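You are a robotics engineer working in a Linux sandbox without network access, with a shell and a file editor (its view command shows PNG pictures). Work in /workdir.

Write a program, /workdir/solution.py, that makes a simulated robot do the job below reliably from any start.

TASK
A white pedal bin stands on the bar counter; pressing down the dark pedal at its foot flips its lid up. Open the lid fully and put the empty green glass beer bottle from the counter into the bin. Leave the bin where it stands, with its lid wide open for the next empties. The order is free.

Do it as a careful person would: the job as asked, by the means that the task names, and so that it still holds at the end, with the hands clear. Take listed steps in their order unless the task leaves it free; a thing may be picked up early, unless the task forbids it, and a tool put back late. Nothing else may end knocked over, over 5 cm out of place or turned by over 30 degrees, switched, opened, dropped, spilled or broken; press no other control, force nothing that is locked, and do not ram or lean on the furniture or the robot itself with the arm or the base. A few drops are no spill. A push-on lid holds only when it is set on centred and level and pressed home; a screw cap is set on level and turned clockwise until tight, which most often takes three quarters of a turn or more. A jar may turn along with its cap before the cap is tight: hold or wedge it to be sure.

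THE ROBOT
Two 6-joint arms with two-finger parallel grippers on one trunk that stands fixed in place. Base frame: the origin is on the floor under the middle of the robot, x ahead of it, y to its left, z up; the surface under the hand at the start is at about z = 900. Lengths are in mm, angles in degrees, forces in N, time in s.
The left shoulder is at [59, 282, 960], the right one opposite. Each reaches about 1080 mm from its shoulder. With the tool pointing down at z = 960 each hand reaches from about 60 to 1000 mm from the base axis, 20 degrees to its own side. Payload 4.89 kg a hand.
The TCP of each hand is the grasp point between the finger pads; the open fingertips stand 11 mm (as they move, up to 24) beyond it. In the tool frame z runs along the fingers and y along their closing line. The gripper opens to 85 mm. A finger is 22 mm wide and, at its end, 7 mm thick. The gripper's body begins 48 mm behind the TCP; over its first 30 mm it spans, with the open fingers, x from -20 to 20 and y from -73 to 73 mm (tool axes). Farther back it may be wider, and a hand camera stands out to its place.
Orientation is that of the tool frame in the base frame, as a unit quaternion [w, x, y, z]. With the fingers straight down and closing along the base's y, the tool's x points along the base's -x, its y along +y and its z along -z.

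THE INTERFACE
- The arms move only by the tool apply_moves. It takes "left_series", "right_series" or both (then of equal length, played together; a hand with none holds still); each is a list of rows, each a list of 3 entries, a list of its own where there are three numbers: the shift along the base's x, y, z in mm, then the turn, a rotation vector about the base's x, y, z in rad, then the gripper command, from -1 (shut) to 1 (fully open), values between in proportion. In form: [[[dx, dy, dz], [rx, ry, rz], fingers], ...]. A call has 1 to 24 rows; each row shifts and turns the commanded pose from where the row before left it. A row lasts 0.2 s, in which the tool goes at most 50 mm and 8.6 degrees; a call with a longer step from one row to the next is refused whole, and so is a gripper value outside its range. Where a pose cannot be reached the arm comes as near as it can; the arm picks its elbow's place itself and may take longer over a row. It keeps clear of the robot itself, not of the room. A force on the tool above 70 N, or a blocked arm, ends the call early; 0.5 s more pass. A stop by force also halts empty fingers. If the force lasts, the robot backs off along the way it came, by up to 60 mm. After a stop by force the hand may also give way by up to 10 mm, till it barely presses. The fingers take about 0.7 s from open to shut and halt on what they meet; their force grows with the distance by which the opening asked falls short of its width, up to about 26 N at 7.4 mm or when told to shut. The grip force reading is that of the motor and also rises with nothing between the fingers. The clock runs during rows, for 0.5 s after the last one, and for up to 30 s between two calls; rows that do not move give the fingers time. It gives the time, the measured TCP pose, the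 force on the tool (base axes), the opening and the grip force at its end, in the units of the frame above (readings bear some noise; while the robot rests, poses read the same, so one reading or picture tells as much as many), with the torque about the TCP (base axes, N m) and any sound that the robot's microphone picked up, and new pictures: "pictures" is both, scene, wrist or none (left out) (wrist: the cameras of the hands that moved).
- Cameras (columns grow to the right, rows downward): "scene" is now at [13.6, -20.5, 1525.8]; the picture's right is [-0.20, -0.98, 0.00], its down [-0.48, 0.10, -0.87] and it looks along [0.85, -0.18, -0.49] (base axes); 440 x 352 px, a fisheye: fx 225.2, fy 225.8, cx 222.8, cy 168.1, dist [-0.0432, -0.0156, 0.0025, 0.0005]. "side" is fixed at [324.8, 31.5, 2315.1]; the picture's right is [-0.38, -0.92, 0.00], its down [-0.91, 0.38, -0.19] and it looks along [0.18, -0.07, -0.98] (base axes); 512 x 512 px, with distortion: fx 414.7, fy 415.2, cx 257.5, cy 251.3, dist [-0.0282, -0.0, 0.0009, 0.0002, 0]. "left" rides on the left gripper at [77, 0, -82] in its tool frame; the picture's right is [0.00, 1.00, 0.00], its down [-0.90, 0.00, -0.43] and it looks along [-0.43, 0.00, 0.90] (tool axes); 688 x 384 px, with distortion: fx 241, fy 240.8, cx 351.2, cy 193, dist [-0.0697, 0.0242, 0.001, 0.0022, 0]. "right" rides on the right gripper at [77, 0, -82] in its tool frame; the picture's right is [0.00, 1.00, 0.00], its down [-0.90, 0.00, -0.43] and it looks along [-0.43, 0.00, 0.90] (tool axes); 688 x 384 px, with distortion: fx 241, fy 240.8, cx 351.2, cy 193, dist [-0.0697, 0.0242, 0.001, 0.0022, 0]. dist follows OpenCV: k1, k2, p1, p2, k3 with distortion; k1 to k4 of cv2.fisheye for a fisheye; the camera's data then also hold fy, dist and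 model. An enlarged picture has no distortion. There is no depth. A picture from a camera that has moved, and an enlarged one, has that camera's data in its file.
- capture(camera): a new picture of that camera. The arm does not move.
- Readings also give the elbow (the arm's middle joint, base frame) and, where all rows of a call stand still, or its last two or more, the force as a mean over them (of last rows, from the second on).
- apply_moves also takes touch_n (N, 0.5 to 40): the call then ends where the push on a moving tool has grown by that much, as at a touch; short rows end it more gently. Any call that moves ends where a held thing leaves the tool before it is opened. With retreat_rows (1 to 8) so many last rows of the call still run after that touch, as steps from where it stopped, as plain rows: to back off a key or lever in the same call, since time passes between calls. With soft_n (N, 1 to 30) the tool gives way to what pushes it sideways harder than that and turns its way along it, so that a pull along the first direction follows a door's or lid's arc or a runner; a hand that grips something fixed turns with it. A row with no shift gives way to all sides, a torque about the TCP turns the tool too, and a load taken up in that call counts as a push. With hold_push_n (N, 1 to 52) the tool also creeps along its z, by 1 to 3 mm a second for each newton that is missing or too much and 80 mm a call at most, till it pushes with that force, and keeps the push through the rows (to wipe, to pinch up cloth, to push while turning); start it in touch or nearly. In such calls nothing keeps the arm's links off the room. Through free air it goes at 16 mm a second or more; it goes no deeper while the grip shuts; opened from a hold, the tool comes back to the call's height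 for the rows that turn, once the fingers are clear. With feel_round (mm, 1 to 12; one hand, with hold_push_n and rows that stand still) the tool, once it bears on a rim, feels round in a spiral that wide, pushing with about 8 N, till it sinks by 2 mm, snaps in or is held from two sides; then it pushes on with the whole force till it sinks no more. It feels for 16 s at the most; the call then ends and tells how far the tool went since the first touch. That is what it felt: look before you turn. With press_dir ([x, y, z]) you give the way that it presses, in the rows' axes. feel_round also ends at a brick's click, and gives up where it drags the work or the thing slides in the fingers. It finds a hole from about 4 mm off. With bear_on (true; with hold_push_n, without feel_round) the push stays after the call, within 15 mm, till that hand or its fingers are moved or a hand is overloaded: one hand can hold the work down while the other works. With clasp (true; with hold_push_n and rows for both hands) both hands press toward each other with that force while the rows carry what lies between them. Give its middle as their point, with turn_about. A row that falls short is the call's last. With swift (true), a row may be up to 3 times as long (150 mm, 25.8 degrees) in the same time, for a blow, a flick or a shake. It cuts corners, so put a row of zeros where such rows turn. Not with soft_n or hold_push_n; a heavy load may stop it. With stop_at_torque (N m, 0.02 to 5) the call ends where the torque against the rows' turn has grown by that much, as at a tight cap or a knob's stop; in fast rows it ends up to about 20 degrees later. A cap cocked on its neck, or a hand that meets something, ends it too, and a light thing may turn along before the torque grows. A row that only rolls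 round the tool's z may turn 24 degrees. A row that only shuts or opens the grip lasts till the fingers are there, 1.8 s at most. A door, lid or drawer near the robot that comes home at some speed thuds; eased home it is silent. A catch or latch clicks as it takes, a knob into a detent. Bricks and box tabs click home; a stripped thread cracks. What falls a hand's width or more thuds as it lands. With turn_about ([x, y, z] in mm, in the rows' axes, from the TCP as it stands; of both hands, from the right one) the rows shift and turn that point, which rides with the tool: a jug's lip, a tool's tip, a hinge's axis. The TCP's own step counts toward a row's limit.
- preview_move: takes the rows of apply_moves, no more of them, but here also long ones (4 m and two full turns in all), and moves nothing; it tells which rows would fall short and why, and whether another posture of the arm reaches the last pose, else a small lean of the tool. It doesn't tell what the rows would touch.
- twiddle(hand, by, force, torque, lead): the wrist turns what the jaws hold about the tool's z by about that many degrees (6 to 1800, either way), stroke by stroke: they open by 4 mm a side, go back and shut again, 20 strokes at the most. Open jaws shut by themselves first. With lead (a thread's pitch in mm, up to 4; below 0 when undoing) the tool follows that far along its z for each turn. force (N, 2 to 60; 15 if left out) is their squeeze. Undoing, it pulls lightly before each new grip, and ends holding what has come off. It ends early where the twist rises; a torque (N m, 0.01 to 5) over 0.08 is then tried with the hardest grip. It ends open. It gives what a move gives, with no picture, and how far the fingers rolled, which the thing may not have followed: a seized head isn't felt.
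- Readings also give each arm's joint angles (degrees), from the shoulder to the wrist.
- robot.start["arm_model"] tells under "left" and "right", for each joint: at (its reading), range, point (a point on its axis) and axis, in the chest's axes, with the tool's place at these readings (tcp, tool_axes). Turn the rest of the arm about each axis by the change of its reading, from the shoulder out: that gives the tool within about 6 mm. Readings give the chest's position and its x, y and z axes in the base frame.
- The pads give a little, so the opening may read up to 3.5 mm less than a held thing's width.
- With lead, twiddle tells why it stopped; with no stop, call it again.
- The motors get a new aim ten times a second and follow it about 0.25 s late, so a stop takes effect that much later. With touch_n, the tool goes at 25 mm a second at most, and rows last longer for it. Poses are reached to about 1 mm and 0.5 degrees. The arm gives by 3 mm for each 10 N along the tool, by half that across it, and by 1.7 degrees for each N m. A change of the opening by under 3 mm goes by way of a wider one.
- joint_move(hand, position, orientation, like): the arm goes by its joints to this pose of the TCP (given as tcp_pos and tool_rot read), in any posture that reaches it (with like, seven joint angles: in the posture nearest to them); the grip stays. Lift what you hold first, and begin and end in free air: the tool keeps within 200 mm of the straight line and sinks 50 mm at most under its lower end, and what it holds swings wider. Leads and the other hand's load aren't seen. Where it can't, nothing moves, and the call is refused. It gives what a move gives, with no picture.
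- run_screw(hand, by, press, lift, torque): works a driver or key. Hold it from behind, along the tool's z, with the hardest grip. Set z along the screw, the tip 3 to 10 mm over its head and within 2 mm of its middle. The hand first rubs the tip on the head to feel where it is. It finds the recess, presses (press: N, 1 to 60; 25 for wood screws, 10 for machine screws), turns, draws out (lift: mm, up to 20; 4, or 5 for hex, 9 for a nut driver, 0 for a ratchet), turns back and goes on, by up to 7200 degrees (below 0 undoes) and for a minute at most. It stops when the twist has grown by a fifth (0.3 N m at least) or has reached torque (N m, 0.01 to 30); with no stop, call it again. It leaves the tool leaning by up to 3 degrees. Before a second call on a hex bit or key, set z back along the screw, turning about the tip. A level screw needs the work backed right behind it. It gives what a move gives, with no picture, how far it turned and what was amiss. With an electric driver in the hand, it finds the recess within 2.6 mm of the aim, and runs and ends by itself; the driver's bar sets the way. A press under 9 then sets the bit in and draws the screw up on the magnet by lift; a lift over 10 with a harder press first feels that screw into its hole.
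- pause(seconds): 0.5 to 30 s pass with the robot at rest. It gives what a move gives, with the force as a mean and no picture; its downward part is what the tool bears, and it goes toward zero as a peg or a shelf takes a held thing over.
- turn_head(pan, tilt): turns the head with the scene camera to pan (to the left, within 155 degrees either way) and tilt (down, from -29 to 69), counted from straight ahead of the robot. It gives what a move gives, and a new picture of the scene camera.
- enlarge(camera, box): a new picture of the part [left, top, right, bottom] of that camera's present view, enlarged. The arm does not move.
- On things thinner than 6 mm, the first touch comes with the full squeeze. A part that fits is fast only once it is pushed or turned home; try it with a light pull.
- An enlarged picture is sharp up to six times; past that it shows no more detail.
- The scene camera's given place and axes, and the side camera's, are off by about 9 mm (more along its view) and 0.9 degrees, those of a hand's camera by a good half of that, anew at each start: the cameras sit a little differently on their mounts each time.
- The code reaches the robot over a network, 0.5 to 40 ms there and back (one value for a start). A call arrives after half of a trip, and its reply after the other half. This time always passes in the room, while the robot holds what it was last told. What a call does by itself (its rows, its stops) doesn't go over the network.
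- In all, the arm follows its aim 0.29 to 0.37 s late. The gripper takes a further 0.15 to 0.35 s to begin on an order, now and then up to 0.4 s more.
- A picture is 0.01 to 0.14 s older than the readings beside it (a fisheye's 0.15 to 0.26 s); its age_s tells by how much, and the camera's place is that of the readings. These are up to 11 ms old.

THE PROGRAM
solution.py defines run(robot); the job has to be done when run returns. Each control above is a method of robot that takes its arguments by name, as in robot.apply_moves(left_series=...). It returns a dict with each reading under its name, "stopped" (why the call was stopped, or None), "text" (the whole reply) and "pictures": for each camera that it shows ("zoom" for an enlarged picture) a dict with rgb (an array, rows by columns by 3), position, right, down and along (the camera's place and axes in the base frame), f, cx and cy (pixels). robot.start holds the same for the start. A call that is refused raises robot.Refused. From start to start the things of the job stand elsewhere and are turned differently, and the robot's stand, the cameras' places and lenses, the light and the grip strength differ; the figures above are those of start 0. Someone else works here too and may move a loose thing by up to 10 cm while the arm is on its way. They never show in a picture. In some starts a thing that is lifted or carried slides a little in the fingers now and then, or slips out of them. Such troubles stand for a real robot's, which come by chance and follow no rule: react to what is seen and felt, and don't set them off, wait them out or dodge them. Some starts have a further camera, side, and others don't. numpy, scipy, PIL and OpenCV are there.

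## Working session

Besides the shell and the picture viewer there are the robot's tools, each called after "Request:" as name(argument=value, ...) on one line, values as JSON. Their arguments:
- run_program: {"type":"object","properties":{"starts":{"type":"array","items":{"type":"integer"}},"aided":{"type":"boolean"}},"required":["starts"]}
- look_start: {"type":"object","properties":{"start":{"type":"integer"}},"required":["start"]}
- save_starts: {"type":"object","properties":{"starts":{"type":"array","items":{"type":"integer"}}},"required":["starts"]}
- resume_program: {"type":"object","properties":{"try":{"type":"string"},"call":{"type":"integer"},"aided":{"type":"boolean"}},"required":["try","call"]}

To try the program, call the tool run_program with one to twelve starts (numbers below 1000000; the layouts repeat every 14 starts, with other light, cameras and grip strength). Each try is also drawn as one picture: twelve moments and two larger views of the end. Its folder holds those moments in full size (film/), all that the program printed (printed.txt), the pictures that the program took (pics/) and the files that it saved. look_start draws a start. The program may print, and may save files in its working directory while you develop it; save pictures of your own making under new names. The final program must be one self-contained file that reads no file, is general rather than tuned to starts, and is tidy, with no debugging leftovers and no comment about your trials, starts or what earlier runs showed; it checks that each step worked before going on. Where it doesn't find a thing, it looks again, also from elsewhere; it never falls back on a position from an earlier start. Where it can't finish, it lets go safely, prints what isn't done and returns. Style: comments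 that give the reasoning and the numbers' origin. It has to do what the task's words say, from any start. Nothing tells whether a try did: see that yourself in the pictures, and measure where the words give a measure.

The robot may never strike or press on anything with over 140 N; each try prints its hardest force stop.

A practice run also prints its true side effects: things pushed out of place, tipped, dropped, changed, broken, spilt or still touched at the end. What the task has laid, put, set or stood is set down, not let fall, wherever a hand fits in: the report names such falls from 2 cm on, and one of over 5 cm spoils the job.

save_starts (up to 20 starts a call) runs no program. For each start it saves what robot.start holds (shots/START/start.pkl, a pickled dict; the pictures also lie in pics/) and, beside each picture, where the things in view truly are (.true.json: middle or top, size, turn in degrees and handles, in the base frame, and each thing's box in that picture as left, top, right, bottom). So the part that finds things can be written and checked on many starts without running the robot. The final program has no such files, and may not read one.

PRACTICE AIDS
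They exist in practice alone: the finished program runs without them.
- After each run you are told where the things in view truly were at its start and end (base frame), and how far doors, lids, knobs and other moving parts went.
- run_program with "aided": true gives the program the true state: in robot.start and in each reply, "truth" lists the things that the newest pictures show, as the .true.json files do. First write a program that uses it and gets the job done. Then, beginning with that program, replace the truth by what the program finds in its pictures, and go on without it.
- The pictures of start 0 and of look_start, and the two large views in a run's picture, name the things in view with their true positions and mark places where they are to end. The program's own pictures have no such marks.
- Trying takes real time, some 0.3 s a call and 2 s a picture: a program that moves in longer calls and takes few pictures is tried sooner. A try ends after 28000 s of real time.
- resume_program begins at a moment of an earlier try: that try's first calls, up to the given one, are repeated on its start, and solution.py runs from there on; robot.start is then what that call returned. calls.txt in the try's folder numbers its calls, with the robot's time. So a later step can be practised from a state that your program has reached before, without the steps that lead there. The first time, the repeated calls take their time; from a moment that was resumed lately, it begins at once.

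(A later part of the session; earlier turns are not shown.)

```bash
cd /workdir/dev; cat parts/10_const.py parts/20_arm.py parts/30_room.py
```

```text
from dataclasses import dataclass, replace

import cv2
import numpy as np
from scipy.ndimage import map_coordinates
from scipy.optimize import minimize
from scipy.spatial.transform import Rotation, Slerp

UP = np.array([0.0, 0.0, 1.0])
HANDS = ('left', 'right')
OTHER = {'left': 'right', 'right': 'left'}

COUNTER = 900.0
BIN_R, BIN_TOP, BIN_FLOOR = 125.0, 1245.0, 924.0
HINGE_Z, LID_R = 1249.0, 128.0
LID_BY_PEDAL, LID_OPEN = 68.0, 94.0
PEDAL_AT, PEDAL_TOP, PEDAL_TRAVEL = 157.0, 944.0, 30.0
BOTTLE_H, NECK_GRIP = 228.0, 202.0
SLANTS, SET_DOWN = (-35, -25, -12, 0, 15, 30), 18.0
FINGERTIP = 24.0
CAMERA_AT = np.array([76.7, 0.0, -81.3])
CAMERA_AXES = np.array([[0, 1, 0], [-0.903, 0, -0.43], [-0.43, 0, 0.903]])
LAMP_REACH, SHADE = 150.0, ((370.0, 42.0), (422.0, 18.0))
LID_RINGS = np.array([(0, 126), (12, 124), (22, 100)], float)
SWING = np.linspace(0, LID_OPEN, 32)
HOVER, STAND_OFF, LIFT, RELEASE = 50.0, 85.0, 70.0, 48.0
LID_OFF, PUSH_OFF = 45.0, 35.0


class Stuck(Exception):
    """A step could not be done, or did not have its effect."""


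def unit(v):
    return v / np.maximum(np.linalg.norm(v, axis=-1, keepdims=True), 1e-9)


def dot(a, b):
    return (a * b).sum(-1)


def heading(degrees):
    """The level unit vector(s) at this azimuth."""
    a = np.radians(degrees)
    return np.stack([np.cos(a), np.sin(a), 0 * a], -1)


def azimuth_of(v):
    return np.degrees(np.arctan2(v[..., 1], v[..., 0]))


def grid(*axes):
    """All combinations of the given values, as flat arrays."""
    return [a.ravel() for a in np.meshgrid(*axes, indexing='ij')]


def tool_axes(azimuth, tilt, roll=0.0):
    """Axes (as columns) of a tool tilted from straight down toward an azimuth.

    At roll 0 the fingers close level and the camera is on the underside."""
    azimuth, tilt, roll = np.broadcast_arrays(azimuth, tilt, roll)
    level, tilt, roll = heading(azimuth), np.radians(tilt)[..., None], np.radians(roll)[..., None]
    z = np.sin(tilt) * level - np.cos(tilt) * UP
    x = -np.cos(tilt) * level - np.sin(tilt) * UP
    x = np.cos(roll) * x + np.sin(roll) * np.cross(z, x)
    return np.stack([x, np.cross(z, x), z], -1)


# ---------------------------------------------------------------- the arms

# Link lengths as in robot.start["arm_model"], whose third joint is a blank and
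# is left out here. The right arm is the mirror image of the left one.
BASE = np.array([60.0, 420.0, 960.0])
UPPER, FORE, SIDE, WRIST, TOOL = 425.0, 392.0, 138.0, 100.0, 242.0
MIRROR = {'left': np.array([1.0, 1.0, 1.0]), 'right': np.array([1.0, -1.0, 1.0])}
# Inside the joints' ranges, and away from the stretched elbow and the straight
# wrist, where the arm could not follow rows of tool poses. Swung outward by 30
# degrees, the shoulder's housing would reach the edge of the counter.
Q_LOW = np.radians([-24, -70, 11, -55, 18, -171])
Q_HIGH = np.radians([110, 100, 152, 250, 160, 171])
# Roughly how many mm the hand moves per radian of each joint: the planner's metric.
LEVER = np.array([700.0, 700.0, 500.0, 350.0, 300.0, 110.0])


def links(hand, q):
    """TCP, tool axes, elbow, wrist, and the two wrist directions for joint angles q."""
    q1, q2, q3, q4, q5, q6 = np.moveaxis(np.asarray(q, float), -1, 0)[..., None]
    out = heading(-np.degrees(q1[..., 0]))
    inward = np.cross(out, UP)
    elbow = BASE + UPPER * (np.sin(q2) * out + np.cos(q2) * UP)
    wrist = elbow + FORE * (np.sin(q2 + q3) * out + np.cos(q2 + q3) * UP)
    pitch = q2 + q3 - q4
    link = np.cos(pitch) * out - np.sin(pitch) * UP
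    z = np.cos(q5) * inward - np.sin(q5) * (np.sin(pitch) * out + np.cos(pitch) * UP)
    x = np.sin(q6) * np.cross(z, link) - np.cos(q6) * link
    tcp = wrist + SIDE * inward + WRIST * link + TOOL * z
    tcp, x, z, elbow, wrist, inward, link = (v * MIRROR[hand] for v in (tcp, x, z, elbow, wrist, inward, link))
    return tcp, np.stack([x, np.cross(z, x), z], -1), elbow, wrist, inward, link


def joints_for(hand, pos, rot):
    """Joint angles for tool poses, in the posture that the arm starts in; NaN out of reach."""
    x, z = rot[..., 0] * MIRROR[hand], rot[..., 2] * MIRROR[hand]
    w = pos * MIRROR[hand] - TOOL * z - BASE
    with np.errstate(invalid='ignore', divide='ignore'):
        q1 = np.arctan2(-w[..., 1], w[..., 0]) - np.arcsin(SIDE / np.hypot(w[..., 0], w[..., 1]))
        out = heading(-np.degrees(q1))
        q5 = np.arccos(np.clip(dot(z, np.cross(out, UP)), -1, 1))
        pitch = np.arctan2(-dot(z, out), -z[..., 2])
        link = np.cos(pitch)[..., None] * out - np.sin(pitch)[..., None] * UP
        r, h = dot(w - WRIST * link, out), (w - WRIST * link)[..., 2]
        q3 = np.arccos((r * r + h * h - UPPER ** 2 - FORE ** 2) / (2 * UPPER * FORE))
        q2 = np.arctan2(r, h) - np.arctan2(FORE * np.sin(q3), UPPER + FORE * np.cos(q3))
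        q4 = (q2 + q3 - pitch + np.pi / 2) % (2 * np.pi) - np.pi / 2
        q6 = np.arctan2(dot(x, np.cross(z, link)), -dot(x, link))
    return np.stack([q1, q2, q3, q4, q5, q6], -1)


def in_range(q):
    return ((q >= Q_LOW) & (q <= Q_HIGH)).all(-1)


# For clearance an arm is a string of balls: first those of its links, then the
# hand's (fingers foremost), then those of a held bottle.
LINK_RADII = [56, 56, 64, 64, 64, 52, 46, 46, 45, 44, 44] + [43] * 6
TUBES = [0, 1, 6, 7, 8, 9, 10]
FINGERS, HELD = slice(17, 21), slice(35, None)
BOTTLE_BALLS = np.array([(14, 33), (48, 32), (82, 32), (116, 32), (150, 24), (183, 17), (214, 17)], float)


def hand_balls(opening):
    """Rows of x, y, z and radius in the tool frame."""
    half = opening / 2
    fingers = [(half + 2, 10, 12), (half + 5, -10, 13), (half + 14, -32, 16), (33 + half / 2, -58, 20)]
    camera_and_box = [(80, 0, -102, 25), (55, 0, -114, 18), (-45, 0, -102, 27)]
    body = [(0, 0, -70, 26)] + [(0, 0, z, 42) for z in range(-110, -261, -30)]
    return np.array([(0, s * y, z, r) for y, z, r in fingers for s in (-1, 1)] + camera_and_box + body, float)


def arm_balls(hand, q, tool):
    """Centres and radii of the arm's balls, with those of `tool` riding on its end."""
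    tcp, rot, elbow, wrist, inward, link = links(hand, q)
    shoulder = BASE * MIRROR[hand]
    centres = [shoulder + t * (elbow - shoulder) + SIDE * inward for t in (0.4, 0.7)]
    centres += [elbow + s * inward for s in (20, 85, 150)]
    centres += [elbow + t * (wrist - elbow) + 7 * inward for t in (0.2, 0.36, 0.5, 0.63, 0.76, 0.88)]
    centres += [wrist + s * inward for s in (-10, 35, 85)]
    centres += [wrist + SIDE * inward + s * link for s in (-18, 20, 60)]
    riding = tcp[..., None, :] + tool[:, :3] @ np.swapaxes(rot, -1, -2)
    return np.concatenate([np.stack(centres, -2), riding], -2), np.r_[LINK_RADII, tool[:, 3]]


# ---------------------------------------------------------------- the room

def to_rod(p, a, b):
    """Distance of points from the segment a-b."""
    p, d = p - a, np.subtract(b, a, dtype=float)
    p = p - np.clip(p @ d / max(d @ d, 1e-9), 0, 1)[..., None] * d
    return np.sqrt(np.einsum('...i,...i', p, p))


def to_block(*excess):
    """Signed distance from a block, given how far points stand out along each of its axes."""
    return np.sqrt(sum(np.maximum(e, 0) ** 2 for e in excess)) + np.minimum(np.maximum.reduce(excess), 0)


def to_balls(p, centres, radii):
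    squared = dot(p, p)[..., None] - 2 * p @ centres.T + dot(centres, centres)
    return (np.sqrt(np.maximum(squared, 0)) - radii).min(-1)


@dataclass
class Room:
    """What has been seen of the room so far."""
    bin: np.ndarray = None       # foot of the bin's axis
    facing: float = 0.0          # azimuth of the pedal
    lid: tuple = (0.0,)          # the lid's angle, or several that it may have
    pedal_top: float = PEDAL_TOP
    shade: np.ndarray = None     # the place on the counter under the lamp's shade
    lamp_facing: float = 0.0     # azimuth from the lamp's pole to its shade
    bottle: tuple = None         # middle of its base, and its axis
    clutter: np.ndarray = None   # distances from all else that stands on the counter

    def on_bin(self, ahead, aside, z):
        """Points given along the pedal's direction, to its left and by their height."""
        parts = zip((ahead, aside, z - COUNTER), (heading(self.facing), heading(self.facing + 90), UP))
        return self.bin + sum(np.multiply.outer(amount, axis) for amount, axis in parts)

    def on_lid(self, angle, along, aside, above):
        """Points of the lid at an angle: from its hinge, sideways, and above its underside."""
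        c, s = np.cos(np.radians(angle)), np.sin(np.radians(angle))
        return self.on_bin(along * c - above * s - BIN_R, aside, HINGE_Z + along * s + above * c)

    def lid_edge(self, *angles):
        """Points all round the lid's edge and on its dome, at each of these angles."""
        angle, around, ring = grid(angles, np.radians(np.arange(0, 360, 4)), np.arange(len(LID_RINGS)))
        above, radius = LID_RINGS[ring].T
        return self.on_lid(angle, BIN_R + radius * np.cos(around), radius * np.sin(around), above)

    def to_lamp(self, p):
        """Distance from the lamp: its foot, its pole, the arm that rises from that, and the conical shade."""
        foot = self.shade - LAMP_REACH * heading(self.lamp_facing)
        bend, height = foot + 295 * UP, p[..., 2] - COUNTER
        flare = (SHADE[0][1] - SHADE[1][1]) / (SHADE[1][0] - SHADE[0][0])
        radial = np.linalg.norm((p - self.shade)[..., :2], axis=-1) - SHADE[0][1] + flare * (height - SHADE[0][0])
        cone = to_block(radial / np.hypot(1, flare), np.maximum(SHADE[0][0] - height, height - SHADE[1][0]))
        return np.minimum.reduce([to_rod(p, foot, bend) - 12, to_rod(p, bend, self.shade + 405 * UP) - 10,
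                                  np.linalg.norm(p - foot + 40 * UP, axis=-1) - 75, cone])

    def distances(self, p):
        """Signed distances of points from each thing, by name."""
        x, y, z = np.moveaxis(p, -1, 0)
        # The booth, with room for the robot's stand to differ: the counter just before the robot's plate,
        # tent poles behind, a curtain on the left and a partition on the right.
        found = {'counter': to_block(z - COUNTER, 180 - x),
                 'booth': np.minimum.reduce([x + 160, 760 - y, to_block(x - 200, y + 610)]),
                 'head': np.minimum(to_rod(p, (-60, 0, 800), (-60, 0, 1500)) - 45,
                                    to_rod(p, (-40, 0, 1550), (-40, 0, 1550)) - 160)}
        if self.bin is None:
            # Before the first look, anything may stand on the counter up to the lid's top.
            return dict(found, unseen=to_block(z - 1290, 300 - x))
        u, v = (p - self.bin) @ heading(self.facing), (p - self.bin) @ heading(self.facing + 90)
        # Behind the bin, only a hand's width more than its lid and pedal need is taken as free.
        found['wall'] = self.bin[0] + 270 - x
        found['bin'] = np.minimum(to_block(np.abs(np.hypot(u, v) - 121.5) - 4.5, z - BIN_TOP),
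                                  to_block(np.abs(u + 113) - 24, np.abs(v) - 32, np.abs(z - 1234) - 20))
        found['pedal'] = to_block(np.abs(u - 150) - 26, np.abs(v) - 46, z - self.pedal_top)
        lid = []
        for angle in np.radians(self.lid):
            a = (u + BIN_R) * np.cos(angle) + (z - HINGE_Z) * np.sin(angle)
            b = (z - HINGE_Z) * np.cos(angle) - (u + BIN_R) * np.sin(angle)
            radial = np.hypot(a - BIN_R, v)
            lid += [to_block(radial - LID_R, np.abs(b - 6) - 8), to_block(radial - 75, np.abs(b - 16) - 3) - 14,
                    to_block(np.abs(a - 259) - 13, np.abs(v) - 40, np.abs(b - 2) - 5)]
        found['lid'] = np.minimum.reduce(lid)
        found['lamp'] = self.to_lamp(p)
        if self.bottle is not None:
            base, axis = self.bottle
            found['bottle'] = np.minimum(to_rod(p, base + 16 * axis, base + 125 * axis) - 32,
                                         to_rod(p, base + 125 * axis, base + 216 * axis) - 15)
        if self.clutter is not None:
            found['clutter'] = self.clutter(p)
        return found


@dataclass
class Arm:
    """One arm in the room, for planning: how far it keeps from everything."""
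    hand: str
    room: Room
    other: tuple                 # the balls of the other arm
    opening: float
    held: tuple = None           # base and axis of the bottle, in the tool frame

    def gaps(self, q, touching=None):
        """Clearance of each ball; fingers and bottle are let near the things named in `touching`."""
        tool = hand_balls(self.opening)
        if self.held is not None:
            base, axis = self.held
            tool = np.vstack([tool, np.c_[base + BOTTLE_BALLS[:, :1] * axis, BOTTLE_BALLS[:, 1]]])
        p, radii = arm_balls(self.hand, q, tool)
        found = self.room.distances(p)
        for name in set(touching or ()) & set(found):
            found[name][..., FINGERS] = found[name][..., HELD] = np.inf
        gaps = np.minimum(np.minimum.reduce(list(found.values())), to_balls(p, *self.other) - 15)
        own = np.linalg.norm(p[..., FINGERS.start:, None, :] - p[..., None, TUBES, :], axis=-1).min(-1) - 36
        gaps[..., FINGERS.start:] = np.minimum(gaps[..., FINGERS.start:], own)
        return gaps - radii

    def strain(self, q):
        """How far a held bottle hangs off the vertical; 1 is the most allowed.

        The pads hold it well against rocking between them, but it soon swivels about their closing line."""
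        if self.held is None:
            return np.zeros(np.shape(q)[:-1])
        up, axis = links(self.hand, q)[1][..., 2, :], self.held[1]
        swivel = np.arctan2(up @ np.cross([0, 1, 0], axis), up @ axis)
        return np.hypot(np.degrees(swivel) / 22, np.degrees(np.arcsin(up[..., 1])) / 45)

    def clearance(self, q, touching=None):
        """The least gap at each posture; far below zero where that is not allowed."""
        allowed = in_range(q)
        allowed[allowed] = self.strain(q[allowed]) <= 1
        least = np.full(allowed.shape, -99.0)
        if allowed.any():
            least[allowed] = self.gaps(q[allowed], touching).min(-1)
        # A joint near the end of its range leaves as little play as a thing close by.
        return np.fmin(least, 14 + 2 * np.degrees(np.minimum(q - Q_LOW, Q_HIGH - q).min(-1)).clip(0))

    def clearance_along(self, places, rot, touching=None):
        """The least gap of each candidate orientation over several TCP places."""
        return np.min([self.clearance(joints_for(self.hand, p + 0 * rot[..., 2], rot), touching) for p in places], 0)
```

```bash
cd /workdir/dev; cat parts/40_plan.py parts/50_view.py
```

```text
# ---------------------------------------------------------------- finding a way

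def between(a, b):
    """Postures from a (left out) to b, about 15 mm apart."""
    steps = int(np.linalg.norm((b - a) * LEVER) / 15) + 1
    return a + np.linspace(0, 1, steps + 1)[1:, None] * (b - a)


def resample(path, spacing):
    s = np.r_[0, np.cumsum(np.linalg.norm(np.diff(path, axis=0) * LEVER, axis=1) + 1e-9)]
    at = np.linspace(0, s[-1], max(int(s[-1] / spacing), 5))
    return np.stack([np.interp(at, s, joint) for joint in path.T], -1)


def search(hand, free, a, b, known, rng):
    """Some way from a to b through postures that are `free` (two random trees grown together), or None.

    `known` are postures of earlier routes, which lead the trees through passages found before."""
    if free(between(a, b)).all():
        return np.array([a, b])
    trees = [([a], [-1]), ([b], [-1])]

    def grow(tree, goal, most):
        nodes, parents = tree
        k = np.argmin((((np.array(nodes) - goal) * LEVER) ** 2).sum(1))
        line = between(nodes[k], goal)
        count = np.argmin(np.r_[free(line[:most]), False])
        for i in range((count - 1) % 4, count, 4):
            nodes.append(line[i])
            parents.append(k)
            k = len(nodes) - 1
        return count > 0, count == len(line)

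    def branch(tree):
        k, way = len(tree[0]) - 1, []
        while k >= 0:
            way.append(tree[0][k])
            k = tree[1][k]
        return way

    for i in range(2000):
        near, far = trees[i % 2], trees[1 - i % 2]
        if known and rng.random() < 0.3:
            goal = known[rng.integers(len(known))]
        else:
            # Free room is mostly overhead, so new goals are drawn from high nodes and a little above them.
            picks = np.array([near[0][k] for k in rng.integers(len(near[0]), size=rng.choice([1, 4, 12]))])
            pos, rot = links(hand, picks)[:2]
            k, scale = np.argmax(pos[:, 2]), rng.choice([0.3, 1.0, 2.0])
            turn = Rotation.from_rotvec(scale * rng.normal(0, 0.2, 3)).as_matrix()
            goal = joints_for(hand, pos[k] + scale * (rng.normal(0, 60, 3) + 40 * UP), turn @ rot[k])
            if not in_range(goal):
                goal = np.clip(picks[k] + scale * rng.normal(0, 70, 6) / LEVER, Q_LOW, Q_HIGH)
        if grow(near, goal, 16)[0] and grow(far, near[0][-1], 60)[1]:
            return np.array(branch(trees[0])[::-1] + branch(trees[1]))
    return None


def shorten(free, path):
    """The path without the detours that straight joint moves can cut."""
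    kept, i = [path[0]], 0
    while i < len(path) - 1:
        j = len(path) - 1
        while j > i + 1 and not free(between(path[i], path[j])).all():
            j -= max(1, (j - i) // 4)
        kept.append(path[j])
        i = j
    return np.array(kept)


def relax(arm, path):
    """The path as a rubber band, pushed off whatever is nearer than 50 mm."""
    band = resample(path, 30) * LEVER
    probes = np.vstack([np.zeros(6), 0.5 * np.eye(6)])

    def energy(x):
        band[1:-1] = x.reshape(-1, 6)
        q = (band[1:-1, None] + probes) / LEVER
        push = (np.maximum(50 - arm.gaps(q), 0) ** 3).sum(-1) / 40 + 400 * arm.strain(q) ** 4
        stretch = np.diff(band, axis=0)
        slope = (push[:, 1:] - push[:, :1]) / 0.5 - 2 * np.diff(stretch, axis=0)
        return push[:, 0].sum() + (stretch ** 2).sum(), slope.ravel()

    bounds = np.tile(np.c_[Q_LOW * LEVER + 1, Q_HIGH * LEVER - 1], (len(band) - 2, 1))
    best = minimize(energy, band[1:-1].flatten(), jac=True, method='L-BFGS-B', bounds=bounds, options={'maxiter': 70})
    band[1:-1] = best.x.reshape(-1, 6)
    return band / LEVER


def route(arm, a, b, known, rng):
    """A smooth way between two postures that is as clear as can be found, or None."""
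    ends = np.clip([a, b], Q_LOW, Q_HIGH)
    at_ends = arm.clearance(ends)
    if at_ends.min() < -20:
        return None

    def spare(q, margin):
        """Clearance beyond the margin; close to an end that has less, less is asked."""
        funnel = at_ends - 3 + 0.06 * np.linalg.norm((q[:, None] - ends) * LEVER, axis=-1)
        return arm.clearance(q) - np.minimum(margin, funnel.min(1))

    for margin in (16, 7):
        def free(q):
            return spare(q, margin) >= 0

        path = search(arm.hand, free, *ends, known, rng)
        if path is not None:
            path = shorten(free, path)
            smooth = relax(arm, path)
            path = smooth if spare(resample(smooth, 10), margin).min() > -3 else path
            known.extend(resample(path, 50))
            return path
    return None


def best_choices(judge, low, high, rng):
    """Good and mutually different parameter sets within bounds, best first, as (score, parameters).

    `judge` scores many sets at once. The best of a random draw are bred in ever narrower rounds."""
    low, span = np.array(low, float), np.subtract(high, low)
    x = rng.random((4000, len(low)))
    score = judge(*(low + x * span).T)
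    for spread in (0.08, 0.05, 0.03, 0.015, 0):
        kept = []
        for k in np.argsort(-score)[:600]:
            if len(kept) < 10 and (not kept or np.abs(x[kept] - x[k]).max(1).min() > 0.2):
                kept.append(k)
        x, score = x[kept], score[kept]
        if spread:
            young = np.clip(np.repeat(x, 70, 0) + rng.normal(0, spread, (70 * len(x), len(low))), 0, 1)
            x, score = np.vstack([x, young]), np.r_[score, judge(*(low + young * span).T)]
    return [(s, low + row * span) for s, row in zip(score, x)]


def pedal_poses(arm, rng):
    """Ways to press the pedal with shut fingers, as (score, TCP at the first touch, axes)."""
    pressed = replace(arm, room=replace(arm.room, lid=(0, 35, LID_BY_PEDAL), pedal_top=PEDAL_TOP - PEDAL_TRAVEL))

    def pose(azimuth, tilt, roll, ahead, aside):
        rot = tool_axes(azimuth, tilt, roll)
        return arm.room.on_bin(ahead, aside, PEDAL_TOP + 7) - FINGERTIP * rot[..., 2], rot

    def judge(*choice):
        tcp, rot = pose(*choice)
        gap = np.minimum(arm.clearance_along([tcp, tcp + HOVER * UP], rot, ['pedal']),
                         pressed.clearance_along([tcp - PEDAL_TRAVEL * UP], rot, ['pedal', 'counter']))
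        # Given room enough, a steep hand on the pedal's middle is best.
        return np.minimum(gap, 25) - 0.08 * (choice[1] - 20) - 0.1 * np.abs(choice[4]) - 0.3 * (choice[3] - 154)

    found = best_choices(judge, (-180, 10, -180, 154, -30), (180, 60, 180, 164, 30), rng)
    return [(score, *pose(*choice)) for score, choice in found if score > 0]


def lid_poses(arm, start, rng):
    """Ways to ease the lid over with a fingertip on its underside, as (score, spot on the lid, axes)."""
    def pose(azimuth, tilt, roll, radius, around):
        spot = BIN_R + radius * np.cos(np.radians(around)), radius * np.sin(np.radians(around))
        return spot, tool_axes(azimuth, tilt, roll)

    def judge(*choice):
        (along, aside), rot = pose(*choice)
        gaps = [replace(arm, room=replace(arm.room, lid=(angle,))).clearance_along(
            [arm.room.on_lid(angle, along, aside, above) - FINGERTIP * rot[..., 2]], rot, touching)
            for angle, above, touching in [(start, -LID_OFF, [])] + [(a, -10, ['lid']) for a in np.linspace(start, LID_OPEN + 3, 4)]]
        # Far from the hinge the push is lightest and tells the lid's angle best.
        return np.minimum(np.min(gaps, 0), 25) - 0.03 * np.maximum(200 - along, 0) - 0.03 * np.abs(aside)

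    found = best_choices(judge, (-180, 20, -180, 0, -120), (180, 110, 180, 108, 120), rng)
    return [(score, *pose(*choice)) for score, choice in found if score > 0]


def shift_near(room, wish, angles, margin):
    """The shift of the bin nearest to `wish` that leaves its lid, at these angles, `margin` off the lamp."""
    shifts = wish + np.stack(grid(*[np.arange(-50, 51, 2.0)] * 2, [0]), -1)

    def lamp_gaps(lid, moves):
        edge = room.lid_edge(*lid)
        edge = edge[room.to_lamp(edge) < np.linalg.norm(wish) + 60]
        return np.array([room.to_lamp(edge + move).min(initial=99) for move in moves])

    shifts = shifts[lamp_gaps(angles, shifts) >= margin]
    for share in (0.33, 0.67):
        shifts = shifts[lamp_gaps(room.lid, share * shifts) >= min(lamp_gaps(room.lid, [0])[0] - 1, 1)]
    if not len(shifts):
        raise Stuck('there is no room for the lid near the place of the bin')
    around = np.radians(np.arange(0, 360, 5))
    foot = np.vstack([room.on_bin(BIN_R * np.cos(around), BIN_R * np.sin(around), COUNTER + 30),
                      room.on_bin(np.full(5, 175.0), np.linspace(-45, 45, 5), COUNTER + 30)])
    found = room.distances(foot + shifts[:, None])
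    gap = np.minimum.reduce([found[name] for name in ('lamp', 'bottle', 'clutter') if name in found]).min(-1)
    # Its foot should keep off its neighbours, and off the counter's far edge.
    cost = np.linalg.norm(shifts - wish, axis=1) + 1.5 * np.maximum(4 - gap, 0) + 0.2 * (shifts - wish)[:, 0].clip(0)
    return shifts[np.argmin(cost)]


def push_poses(arm, shift, rng):
    """Ways to slide the bin by `shift` with shut fingers, as (score, TCP at the first touch, axes).

    The push aims at the bin's axis, so that it does not turn, and is low, so that it does not tip."""
    way, moved = unit(shift), replace(arm, room=replace(arm.room, bin=arm.room.bin + shift))

    def pose(swing, tilt, roll, height):
        rot = tool_axes(azimuth_of(way) + swing, tilt, roll)
        return arm.room.bin - (BIN_R + 5) * way + np.multiply.outer(height, UP) - FINGERTIP * rot[..., 2], rot

    def judge(*choice):
        tcp, rot = pose(*choice)
        gap = np.minimum.reduce([arm.clearance_along([tcp - PUSH_OFF * way], rot),
                                 arm.clearance_along([tcp], rot, ['bin']),
                                 moved.clearance_along([tcp + shift], rot, ['bin'])])
        # Only the tips may touch, so the fingers must point at the wall by 30 degrees or more.
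        return np.where(rot[..., 2] @ way > 0.5, np.minimum(gap, 22) - 0.04 * (choice[3] - 70), -99)

    found = best_choices(judge, (-60, 30, -180, 70), (60, 95, 180, 190), rng)
    return [(score, *pose(*choice)) for score, choice in found if score > 3]


def held_at(slant):
    """Base and axis of the bottle in the frame of a tool that grips its neck at this slant."""
    axis = tool_axes(0, slant)[2]
    return -NECK_GRIP * axis, axis


def pick_poses(arm, slant):
    """Ways to take the standing bottle by the neck at a slant, as (score, TCP, axes)."""
    rot, tcp = tool_axes(np.arange(0, 360, 6), slant), arm.room.bottle[0] + NECK_GRIP * UP
    around = replace(arm, room=replace(arm.room, bottle=None))
    holding = replace(around, opening=30, held=held_at(slant))
    score = np.minimum.reduce([arm.clearance_along([tcp - STAND_OFF * rot[..., 2]], rot),
                               around.clearance_along([tcp, tcp - 40 * rot[..., 2]], rot),
                               holding.clearance_along([tcp + LIFT * UP], rot, ['counter', 'pedal', 'clutter'])])
    return [(score[k], tcp, rot[k]) for k in np.argsort(-score) if score[k] > 6]


def place_poses(arm, start, rng):
    """Ways to stand the held bottle on the bin's floor and lift the hand off it, as (score, TCP, axes).

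    Given room enough, a posture near to `start` is best."""
    base, axis = arm.held
    opened = replace(arm, opening=RELEASE)

    def pose(azimuth, ahead, aside):
        rot = tool_axes(azimuth, np.degrees(np.arctan2(-axis[0], -axis[2])))
        return arm.room.on_bin(ahead, aside, BIN_FLOOR) - rot @ base, rot

    def judge(azimuth, ahead, aside):
        tcp, rot = pose(azimuth, ahead, aside)
        gap = opened.clearance_along([tcp + h * UP for h in (0, SET_DOWN)], rot, ['counter'])
        # The pedal's lever lies on the floor, 25 mm wide, from the wall to 55 mm before the middle.
        gap = np.minimum(gap, to_block(55 - ahead, np.abs(aside) - 13) - 25)
        travel = np.nan_to_num(np.linalg.norm((joints_for(arm.hand, tcp, rot) - start) * LEVER, axis=-1))
        return np.minimum(gap, 28) * (1 - travel / 8000)

    found = best_choices(judge, (-180, -75, -75), (180, 75, 75), rng)
    return [(score, *pose(*choice)) for score, choice in found if score > 5]


def view_poses(arm, target, wish, distance, rng):
    """Ways to see a point along about the direction `wish` from about `distance`, as (score, TCP, axes)."""
    # The camera looks 25.5 degrees off the tool's z; with 10 more, the point is well clear of the fingers.
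    mount = Rotation.from_euler('y', 15.5, degrees=True).as_matrix()

    def pose(azimuth, tilt, roll, far):
        sight = tool_axes(azimuth, tilt, roll)
        eye = target - np.asarray(far)[..., None] * sight[..., 2]
        return eye - sight @ mount @ CAMERA_AT, sight @ mount, eye

    def judge(*choice):
        tcp, rot, eye = pose(*choice)
        found = arm.room.distances(target + np.linspace(0.15, 0.9, 9)[:, None, None] * (eye - target))
        hidden = np.maximum(25 - np.minimum(found['bin'], found['lid']).min(0), 0)
        off = np.degrees(np.arccos(np.clip(unit(target - eye) @ unit(wish), -1, 1)))
        return (np.minimum(arm.clearance_along([tcp], rot), 40) - hidden - 0.2 * off
                - 0.03 * np.abs(choice[3] - distance) - 0.02 * np.abs(choice[2]))

    found = best_choices(judge, (-180, 0, -180, 0.8 * distance), (180, 85, 180, 1.6 * distance), rng)
    return [(score, *pose(*choice)[:2]) for score, choice in found if score > 10]


# ---------------------------------------------------------------- seeing

class View:
    """A hand camera's picture, with its edges."""

    def __init__(self, picture, mount_error=(0, 0, 0)):
        self.picture, self.rgb = picture, np.asarray(picture['rgb'], np.float32)
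        self.axes = np.array([picture['right'], picture['down'], picture['along']], float)
        self.eye = np.array(picture['position'], float) + np.array(mount_error) @ self.axes
        # In the logarithm, a contrast counts the same in the shade as under the lamp.
        grey = cv2.GaussianBlur(np.log(self.rgb.mean(-1) + 25), (0, 0), 0.9)
        gx, gy = (cv2.Sobel(grey, cv2.CV_32F, *order) / 8 for order in ((1, 0), (0, 1)))
        ridge = cv2.Canny(*((4000 * g).astype(np.int16) for g in (gx, gy)), 20, 20, L2gradient=True) > 0
        # Squaring doubles the angle, so that both flanks of a thin line count alike.
        slope = gx + 1j * gy
        edges = ridge * slope ** 2 / (np.abs(slope) ** 2 + 0.015 ** 2)
        self.edges, self.blurred = np.dstack([edges.real, edges.imag]).astype(np.float32), {}

    def pixel(self, points):
        """Column + i * row of points; NaN outside the picture."""
        p, (k1, k2, p1, p2, k3) = self.picture, self.picture.get('dist', np.zeros(5))
        x, y, z = np.moveaxis((points - self.eye) @ self.axes.T, -1, 0)
        x, y = x / np.maximum(z, 1e-3), y / np.maximum(z, 1e-3)
        r2 = np.minimum(x * x + y * y, 4)
        gain = 1 + r2 * (k1 + r2 * (k2 + r2 * k3))
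        u = p['cx'] + p['f'] * (x * gain + 2 * p1 * x * y + p2 * (r2 + 2 * x * x))
        v = p['cy'] + p.get('fy', p['f']) * (y * gain + 2 * p2 * x * y + p1 * (r2 + 2 * y * y))
        inside = (r2 < 4) & (u > 1) & (u < self.rgb.shape[1] - 2) & (v > 1) & (v < self.rgb.shape[0] - 2)
        return np.where(inside, u + 1j * v, np.nan)

    @staticmethod
    def sample(image, pixel):
        """An image's values at pixels; NaN outside it."""
        seen = np.isfinite(pixel)
        values = np.full(pixel.shape, np.nan)
        values[seen] = map_coordinates(image, [pixel.imag[seen], pixel.real[seen]], order=1)
        return values

    def match(self, points, tangents, blur):
        """For each point of a contour, from -1 to 1: how well an edge within `blur` pixels runs along it."""
        if blur not in self.blurred:
            self.blurred[blur] = cv2.GaussianBlur(self.edges, (0, 0), blur) * blur * np.sqrt(2 * np.pi)
        pixel = self.pixel(points)
        across = -np.exp(2j * np.angle(self.pixel(points + 0.5 * tangents) - pixel))
        cos, sin = (self.sample(self.blurred[blur][..., k], pixel) for k in (0, 1))
        return np.clip(cos * across.real + sin * across.imag, -1, 1)


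def outline(eye, base, axis, sides=(), rings=()):
    """Points and tangents of a round body's contour as seen from `eye`, for many bases (and axes) at once.

    sides: (height, radius) to (height, radius) in so many points; rings: height, radius and the angles
    to be taken, counted from the side that faces the eye."""
    base, axis = base[..., None, :], np.broadcast_to(axis, base.shape)[..., None, :]
    rise = dot(eye - base, axis)[..., None]
    near = eye - base - rise * axis
    distance, near = np.linalg.norm(near, axis=-1, keepdims=True), unit(near)
    aside, points, tangents = np.cross(axis, near), [], []
    for (h0, r0), (h1, r1), count in sides:
        share, slope = (np.arange(count)[:, None] + 0.5) / count, (r1 - r0) / (h1 - h0)
        h, r = h0 + share * (h1 - h0), r0 + share * (r1 - r0)
        cos = (r + slope * (rise - h)) / np.maximum(distance, 1e-3)     # where the sight line grazes the cone
        sin = np.sqrt(np.where(np.abs(cos) < 1, 1 - cos ** 2, np.nan))
        for out in (cos * near + sin * aside, cos * near - sin * aside):
            points.append(base + h * axis + r * out)
            tangents.append(axis + slope * out)
    for h, r, angles in rings:
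        cos, sin = np.cos(np.radians(angles))[:, None], np.sin(np.radians(angles))[:, None]
        points.append(base + h * axis + r * (cos * near + sin * aside))
        tangents.append(cos * aside - sin * near)
    return np.concatenate(points, -2), np.concatenate(tangents, -2)


def straight_edges(*edges):
    """Points and tangents along edges given as (start, end, count)."""
    points = [np.linspace(a, b, 2 * count + 1)[1::2] for a, b, count in edges]
    return np.vstack(points), np.vstack([[unit(np.subtract(b, a, dtype=float))] * count for a, b, count in edges])


def best_fit(score, start, reach, step, blurs=(3, 2, 1.2, 1.2), rivals=3):
    """The parameters within `reach` of `start` with the best score(parameters, blur), and that score.

    A few rival peaks of a coarse grid are each followed through ever finer ones."""
    reach, step = np.atleast_1d(reach), np.atleast_1d(step).astype(float)
    tried = start + np.stack(grid(*[np.arange(-r, r + s / 2, s) for r, s in zip(reach, step)]), -1)
    scores, around = score(tried, blurs[0]), np.stack(grid(*[np.arange(-2, 3)] * len(step)), -1) * step
    peaks = []
    for _ in range(rivals):
        best = tried[np.argmax(scores)]
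        scores = np.where((np.abs(tried - best) < 2.5 * step).all(1), -np.inf, scores)
        for k, blur in enumerate(blurs[1:]):
            near = best + around / 2 ** (k + 1)
            finer = score(near, blur)
            best = near[np.argmax(finer)]
        peaks.append((finer.max(), best))
    top, best = max(peaks, key=lambda peak: peak[0])
    return best, top


def support(views, contour, blur):
    """How well the pictures bear a contour out: its mean match. `contour` maps a view to points and tangents."""
    return np.mean([np.nan_to_num(view.match(*contour(view), blur)).mean(-1) for view in views], 0)


def mount_error(pictures):
    """How far a hand's camera sits from its nominal place (camera axes), by where its open fingers appear."""
    edges = []
    for inner, outer in ((42.5, 49.5), (-42.5, -49.5)):
        edges += [((11, inner, -26), (11, inner, 9), 8), ((11, outer, -26), (11, outer, 9), 8),
                  ((9, inner, 11), (-9, inner, 11), 4), ((-11, inner, 9), (-11, inner, -26), 8),
                  ((11, inner, -26.5), (-11, inner, -26.5), 5), ((11, inner, 10.5), (11, outer, 10.5), 3),
                  ((11, inner, -26.5), (11, outer, -26.5), 3)]
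    points, tangents = straight_edges(*edges)
    points, tangents = (points - CAMERA_AT) @ CAMERA_AXES.T, tangents @ CAMERA_AXES.T
    views = [View(picture) for picture in pictures]

    def score(error, blur):
        return support(views, lambda v: (v.eye + (points - error[:, None]) @ v.axes, tangents @ v.axes), blur)

    return best_fit(score, 0, (12, 12, 18), (1.5, 1.5, 3))
```

```bash
cd /workdir/dev; cat parts/60_body.py parts/70_job.py
```

```text
# ---------------------------------------------------------------- moving

class Body:
    """The robot's controls in terms of tool poses, and its latest readings."""

    def __init__(self, robot):
        self.robot, self.now = robot, robot.start
        self.room, self.rng = Room(), np.random.default_rng(0)
        self.opening = dict.fromkeys(HANDS, 85.0)   # as commanded
        self.held = dict.fromkeys(HANDS)            # the bottle's base and axis in the tool frame
        self.known = {hand: [] for hand in HANDS}   # postures of the routes found so far
        self.trail = dict.fromkeys(HANDS)           # the way that each hand came last

    def call(self, control, **args):
        reply = getattr(self.robot, control)(**args)
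        if 'left_tcp_pos' in reply:
            self.now = reply
        return reply

    def pose(self, hand):
        w, x, y, z = self.now[hand + '_tool_rot']
        return np.array(self.now[hand + '_tcp_pos'], float), Rotation.from_quat([x, y, z, w]).as_matrix()

    def joints(self, hand):
        return np.radians(np.delete(self.now[hand + '_joint angles'], 2))

    def width(self, hand):
        return self.now[hand + '_grip_width']

    def lift_on(self, hand):
        """The upward force on the tool, as a mean over a second."""
        return self.call('pause', seconds=1.0)[hand + '_mean force'][2]

    def arm(self, hand, **changes):
        """This arm for the planner, with the other one standing where it is."""
        other = OTHER[hand]
        balls = arm_balls(other, self.joints(other), hand_balls(self.width(other)))
        return replace(Arm(hand, self.room, balls, self.width(hand), self.held[hand]), **changes)

    def plan(self, arm, start, goal):
        return route(arm, start, goal, self.known[arm.hand], self.rng)

    def fingers(self, hand, opening):
        self.opening[hand] = opening
        self.call('apply_moves', **{hand + '_series': [[[0, 0, 0], [0, 0, 0], opening / 42.5 - 1]] * 6})

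    def trace(self, hand, pos, rot, pace, touch_n=None):
        """Follow tool poses at `pace` mm a row; tells whether a touch of `touch_n` ended that early."""
        pos, rot = (np.concatenate([[now], way]) for now, way in zip(self.pose(hand), (pos, rot)))
        # A row's limits are 50 mm and 8.6 degrees, which makes a radian worth 330 mm.
        turns = Rotation.from_matrix(rot[1:] @ np.swapaxes(rot[:-1], 1, 2)).magnitude()
        s = np.r_[0, np.cumsum(np.maximum(np.linalg.norm(np.diff(pos, axis=0), axis=1), 330 * turns) + 1e-6)]
        slerp = Slerp(s, Rotation.from_matrix(rot))
        cuts = np.linspace(0, s[-1], int(s[-1] / pace / 22) + 2)
        options = {'touch_n': touch_n} if touch_n else {}
        for a, b in zip(cuts, cuts[1:]):
            # Each call starts and ends softly, so that the bottle is not jerked.
            steps = np.r_[0.3, 0.7, np.ones(max(int((b - a) / pace) - 1, 0)), 0.7, 0.3]
            at = np.minimum(a + (b - a) * np.cumsum(steps) / steps.sum(), s[-1])
            here, axes = self.pose(hand)
            p = np.vstack([here, np.stack([np.interp(at, s, c) for c in pos.T], -1)])
            r = Rotation.concatenate([Rotation.from_matrix(axes), slerp(at)])
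            rows = [[shift.tolist(), turn.tolist(), self.opening[hand] / 42.5 - 1]
                    for shift, turn in zip(np.diff(p, axis=0), (r[1:] * r[:-1].inv()).as_rotvec())]
            stopped = self.call('apply_moves', **{hand + '_series': rows}, **options)['stopped']
            reached = np.argmin(np.linalg.norm(p - self.pose(hand)[0], axis=1))
            self.trail[hand] = p[:reached + 1], r.as_matrix()[:reached + 1]
            if self.held[hand] is not None and self.width(hand) < 15:
                self.held[hand] = None
                raise Stuck('the bottle has slipped out of the fingers')
            if stopped and touch_n and 'as much as was asked' in stopped:
                return True
            # Under the pedal's load the arm gives by up to 10 mm.
            if stopped or np.linalg.norm(self.pose(hand)[0] - p[-1]) > 15:
                raise Stuck(f'the {hand} hand did not get through: {stopped}')
        return False

    def slide(self, hand, goal, pace, touch_n=None):
        """Go straight to a place without turning; tells whether the tool touched something."""
        return self.trace(hand, [goal], [self.pose(hand)[1]], pace, touch_n)

    def shift(self, hand, by, pace, touch_n=None):
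        return self.slide(hand, self.pose(hand)[0] + by, pace, touch_n)

    def go(self, hand, pos, rot):
        """Reach a tool pose around all that is known, feeling the way wherever it is narrow."""
        arm, start, goal = self.arm(hand), self.joints(hand), joints_for(hand, pos, rot)
        if np.linalg.norm((goal - start) * LEVER) < 15:
            return
        path = self.plan(arm, start, goal)
        if path is None:
            raise Stuck(f'there is no clear way for the {hand} hand')
        path = resample(path, 6)
        narrow = np.convolve(arm.clearance(path) < 20, np.ones(11))[5:len(path) + 5] > 0
        cuts = np.r_[0, np.flatnonzero(np.diff(narrow)) + 1, len(path)]
        for a, b in zip(cuts, cuts[1:]):
            way = links(hand, path[max(a - 1, 0):b])[:2]
            # The bin slides at 7 N, so 4 N stops the hand before it shoves it.
            pace, touch_n = (8, 4) if narrow[a] else (40 if arm.held is None else 25, None)
            if len(way[0]) > 1 and self.trace(hand, *way, pace, touch_n):
                raise Stuck(f'the {hand} hand met something on its way')


# ---------------------------------------------------------------- the job

# Where the hands look from: TCP, azimuth and tilt. They are well over the shut lid and all round the
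# counter's middle. The last two are also where the hands wait, clear of the lid's swing.
LOOKOUTS = [('left', (665, 200, 1405), (-80, 42, 70)), ('left', (520, 270, 1400), (-70, 22, 70)), ('left', (410, 310, 1455), (-72, 14, -100)),
            ('right', (330, -130, 1450), (-29, 20, 45)), ('right', (530, -400, 1410), (120, 10, -10)),
            ('right', (325, -295, 1480), (89, 13, 0))]


class Job(Body):
    def __init__(self, robot):
        super().__init__(robot)
        self.binned = False
        self.bin_moved = np.zeros(3)

    def picture(self, hand):
        return self.call('capture', camera=hand)['pictures'][hand]

    def look_from(self, hand, pos, angles):
        self.go(hand, np.array(pos, float), tool_axes(*angles))
        return self.picture(hand)

    def retire(self, hand):
        """Go to this hand's waiting place and look from there."""
        return self.look_from(*[lookout for lookout in LOOKOUTS if lookout[0] == hand][-1])

    def look_at(self, target, wish, distance, hands=HANDS):
        """A picture of a point, by whichever hand gets the best sight of it; that hand then retires."""
        poses = [(*pose, hand) for hand in hands for pose in view_poses(self.arm(hand), target, wish, distance, self.rng)[:1]]
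        if not poses:
            return []
        score, tcp, rot, hand = max(poses, key=lambda pose: pose[0])
        print('look', hand, round(score))
        self.go(hand, tcp, rot)
        return [self.picture(hand), self.retire(hand)]

    def survey(self):
        views = [self.look_from(*lookout) for lookout in LOOKOUTS]
        self.see_room(views)

    # ------------------------------------------------------------ the bin

    def push_bin(self, shift):
        """Slide the bin a little way with the fingertips."""
        plans = [(*pose, hand) for hand in HANDS for pose in push_poses(self.arm(hand, opening=0), shift, self.rng)[:2]]
        way = unit(shift)
        for score, tcp, rot, hand in sorted(plans, key=lambda plan: -plan[0]):
            goal = joints_for(hand, tcp - PUSH_OFF * way, rot)
            if self.plan(self.arm(hand, opening=0), self.joints(hand), goal) is not None:
                break
        else:
            raise Stuck('neither hand can reach the side of the bin')
        print('push', shift, hand, round(score), tcp.round(), rot[:, 2].round(2))
        self.fingers(hand, 0)
        self.go(hand, tcp - PUSH_OFF * way, rot)
        if not self.slide(hand, tcp + 20 * way, 2, touch_n=2):
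            raise Stuck('the bin is not where it was seen')
        start = self.pose(hand)[0]
        blocked = self.shift(hand, shift + 2 * way, 2, touch_n=18)
        print('   touch', ((start - tcp) @ way).round(1), blocked, self.now[hand + '_force'])
        moved = (self.pose(hand)[0] - start) * [1, 1, 0]
        self.room.bin, self.bin_moved = self.room.bin + moved, self.bin_moved + moved
        self.slide(hand, tcp - PUSH_OFF * way, 8)
        self.retire(hand)
        self.fingers(hand, 85)

    # ------------------------------------------------------------ the lid

    def plan_opening(self):
        """Which hand presses the pedal and how, and how the other one reaches the lid."""
        raised, plans = replace(self.room, lid=(LID_BY_PEDAL,)), []
        for hand in HANDS:
            for score, tcp, rot in pedal_poses(self.arm(hand, opening=0), self.rng)[:2]:
                pressing = arm_balls(hand, joints_for(hand, tcp - PEDAL_TRAVEL * UP, rot), hand_balls(0))
                pusher = self.arm(OTHER[hand], room=raised, opening=0, other=pressing)
                plans += [(score + 2 * min(score, lid_score), pusher, hand, tcp, rot, spot, lid_rot)
                          for lid_score, spot, lid_rot in lid_poses(pusher, LID_BY_PEDAL, self.rng)[:2]]
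        for _, pusher, hand, tcp, rot, spot, lid_rot in sorted(plans, key=lambda plan: -plan[0])[:5]:
            ready = raised.on_lid(LID_BY_PEDAL, *spot, -LID_OFF) - FINGERTIP * lid_rot[:, 2]
            if self.plan(pusher, self.joints(pusher.hand), joints_for(pusher.hand, ready, lid_rot)) is not None:
                print('opening', round(_ / 3))
                return hand, tcp, rot
        raise Stuck('the hands cannot reach the pedal and the lid together')

    def press_pedal(self, hand, tcp):
        """Feel for the pedal and push it down to its stop."""
        if self.slide(hand, tcp + 10 * UP, 8, touch_n=3) or not self.slide(hand, tcp - 14 * UP, 2, touch_n=3):
            raise Stuck('the pedal is not where it was seen')
        self.room.lid, self.room.pedal_top = (0, 35, LID_BY_PEDAL), PEDAL_TOP - PEDAL_TRAVEL
        self.shift(hand, -(PEDAL_TRAVEL - 4) * UP, 2, touch_n=30)
        # Near the end of its travel the pedal takes 7 N; twice that means it is on its stop.
        for _ in range(8):
            if self.lift_on(hand) > 14:
                break
            self.shift(hand, -2 * UP, 1)
        print('pedal', (self.pose(hand)[0] - tcp).round(), self.now[hand + '_force'])

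    def ease_lid_over(self, hand):
        """Follow the lid's arc with a fingertip from where the pedal leaves it to its stop."""
        def tip_at(angle, above):
            return self.room.on_lid(angle, *spot, above) - FINGERTIP * rot[:, 2]

        arm, start = self.arm(hand), self.room.lid[0]
        for _, spot, rot in lid_poses(arm, start, self.rng):
            if self.plan(arm, self.joints(hand), joints_for(hand, tip_at(start, -LID_OFF), rot)) is not None:
                break
        else:
            raise Stuck('the free hand cannot reach the lid')
        self.go(hand, tip_at(start, -LID_OFF), rot)
        self.check_bin([self.picture(hand)])
        arc = np.vstack([tip_at(start, -LID_OFF), tip_at(np.linspace(start, LID_OPEN + 9, 12), -6)])
        self.room.lid = (start, 81, LID_OPEN)
        # The lid yields to about 1 N until it is on its stop.
        touched = self.trace(hand, arc, np.array([rot] * len(arc)), 3, touch_n=3)
        reached = LID_OPEN + 9 - np.degrees(np.linalg.norm(self.pose(hand)[0] - arc[-1]) / spot[0])
        print('lid', touched, round(reached))
        back = np.vstack([self.pose(hand)[0], tip_at(np.linspace(min(reached, LID_OPEN), start, 6), -12), arc[0]])
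        self.trace(hand, back, np.array([rot] * len(back)), 12)
        self.room.lid = (LID_OPEN,)

    def open_lid(self):
        """The pedal lifts the lid to 68 degrees, from where it would fall shut again; so, while one
        hand keeps the pedal down, the other tips the lid on over its dead point to its stop."""
        presser, tcp, rot = self.plan_opening()
        pusher = OTHER[presser]
        for hand in HANDS:
            self.fingers(hand, 0)
        self.go(presser, tcp + HOVER * UP, rot)
        self.check_bin([self.picture(hand) for hand in HANDS])
        self.press_pedal(presser, tcp)
        self.see_lid([self.picture(pusher)])
        if self.room.lid[0] < 40:
            raise Stuck('the pedal did not lift the lid')
        self.ease_lid_over(pusher)
        self.retire(pusher)
        self.slide(presser, tcp + (HOVER + 5) * UP, 5)
        self.room.pedal_top = PEDAL_TOP
        self.retire(presser)
        for hand in HANDS:
            self.fingers(hand, 85)

    # ------------------------------------------------------------ the bottle

    def carries(self, room):
        """For each hand and slant of the grip that can do both: the ways to take the bottle and to stand it in the bin."""
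        plans = []
        for hand in HANDS:
            for slant in SLANTS:
                picks = pick_poses(self.arm(hand, room=room, opening=85), slant)
                carrying = self.arm(hand, room=replace(room, bottle=None), opening=30, held=held_at(slant))
                places = picks and place_poses(carrying, self.joints(hand), self.rng)
                if places:
                    plans.append((min(picks[0][0], places[0][0]) - 0.05 * abs(slant), carrying, picks, places))
        return sorted(plans, key=lambda plan: -plan[0])

    def shift_for_hand(self):
        """Where the bin stands too far off for a hand to get down into it: the small shift that helps most."""
        def room_after(shift):
            return max((plan[0] for plan in self.carries(replace(self.room, bin=self.room.bin + shift))), default=0)

        if room_after(0) > 9:
            return None
        shifts = [shift_near(self.room, 28 * heading(a), self.room.lid, 3) for a in range(90, 271, 30)]
        return max((shift for shift in shifts if np.linalg.norm(self.bin_moved + shift) < 45), key=room_after, default=None)

    def plan_pick(self):
        """Which hand takes the bottle and how, so that it can also stand it in the bin."""
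        for _, carrying, picks, places in self.carries(self.room):
            hand, (_, goal, goal_rot) = carrying.hand, places[0]
            goal = joints_for(hand, goal + SET_DOWN * UP, goal_rot)
            # Of the roomy ways to take it, that one is best which has the least turning to do.
            roomy = [(tcp, rot) for score, tcp, rot in picks if score >= min(picks[0][0], 35)]
            tcp, rot = min(roomy, key=lambda pose: np.abs((joints_for(hand, *pose) - goal) * LEVER).sum())
            if self.plan(carrying, joints_for(hand, tcp + LIFT * UP, rot), goal) is not None:
                print('pick', hand, round(_), np.degrees(np.arctan2(-carrying.held[1][0], -carrying.held[1][2])).round(), azimuth_of(rot[:, 2]).round())
                return hand, rot
        raise Stuck('neither hand can bring the bottle into the bin')

    def pick(self):
        hand, rot = self.plan_pick()
        for distance in (STAND_OFF, 0):
            neck = self.room.bottle[0] + NECK_GRIP * self.room.bottle[1]
            if distance:
                self.go(hand, neck - distance * rot[:, 2], rot)
            elif self.slide(hand, neck, 8, touch_n=3):
                raise Stuck('the hand met something on its way to the bottle')
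            self.check_bottle([self.picture(hand), self.picture(OTHER[hand])])
        self.fingers(hand, 0)
        if not 22 < self.width(hand) < 34:
            raise Stuck('the fingers did not shut on the neck')
        (base, axis), self.room.bottle = self.room.bottle, None
        tcp, rot = self.pose(hand)
        self.held[hand] = (base - tcp) @ rot * [1, 0, 1], unit(axis @ rot * [1, 0, 1])
        self.shift(hand, LIFT * UP, 8)
        print('weight', self.lift_on(hand), self.width(hand), self.now[hand + '_finger_force'])
        self.see_held(hand, [self.picture(hand), self.picture(OTHER[hand])])

    def put(self, hand):
        places = place_poses(self.arm(hand), self.joints(hand), self.rng)
        if not places:
            raise Stuck('the hand does not fit into the bin')
        score, tcp, rot = places[0]
        print('place', round(score))
        self.go(hand, tcp + SET_DOWN * UP, rot)
        self.see_held(hand, [self.picture(hand), self.picture(OTHER[hand])])
        touched = self.slide(hand, tcp - 15 * UP, 2, touch_n=2.5)
        print('down', touched, (self.pose(hand)[0] - tcp).round(), self.lift_on(hand))
        if not touched or self.pose(hand)[0][2] > tcp[2] + 15:
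            raise Stuck('the bottle did not come to stand on the floor of the bin')
        base = self.pose(hand)[0] + rot @ self.held[hand][0]
        self.held[hand], self.binned = None, True
        self.fingers(hand, RELEASE)
        if self.slide(hand, tcp + SET_DOWN * UP, 5, touch_n=4):
            raise Stuck('the hand met something on its way out of the bin')
        self.room.bottle = base, UP
        self.picture(hand)
        self.retire(hand)
        self.fingers(hand, 85)
```

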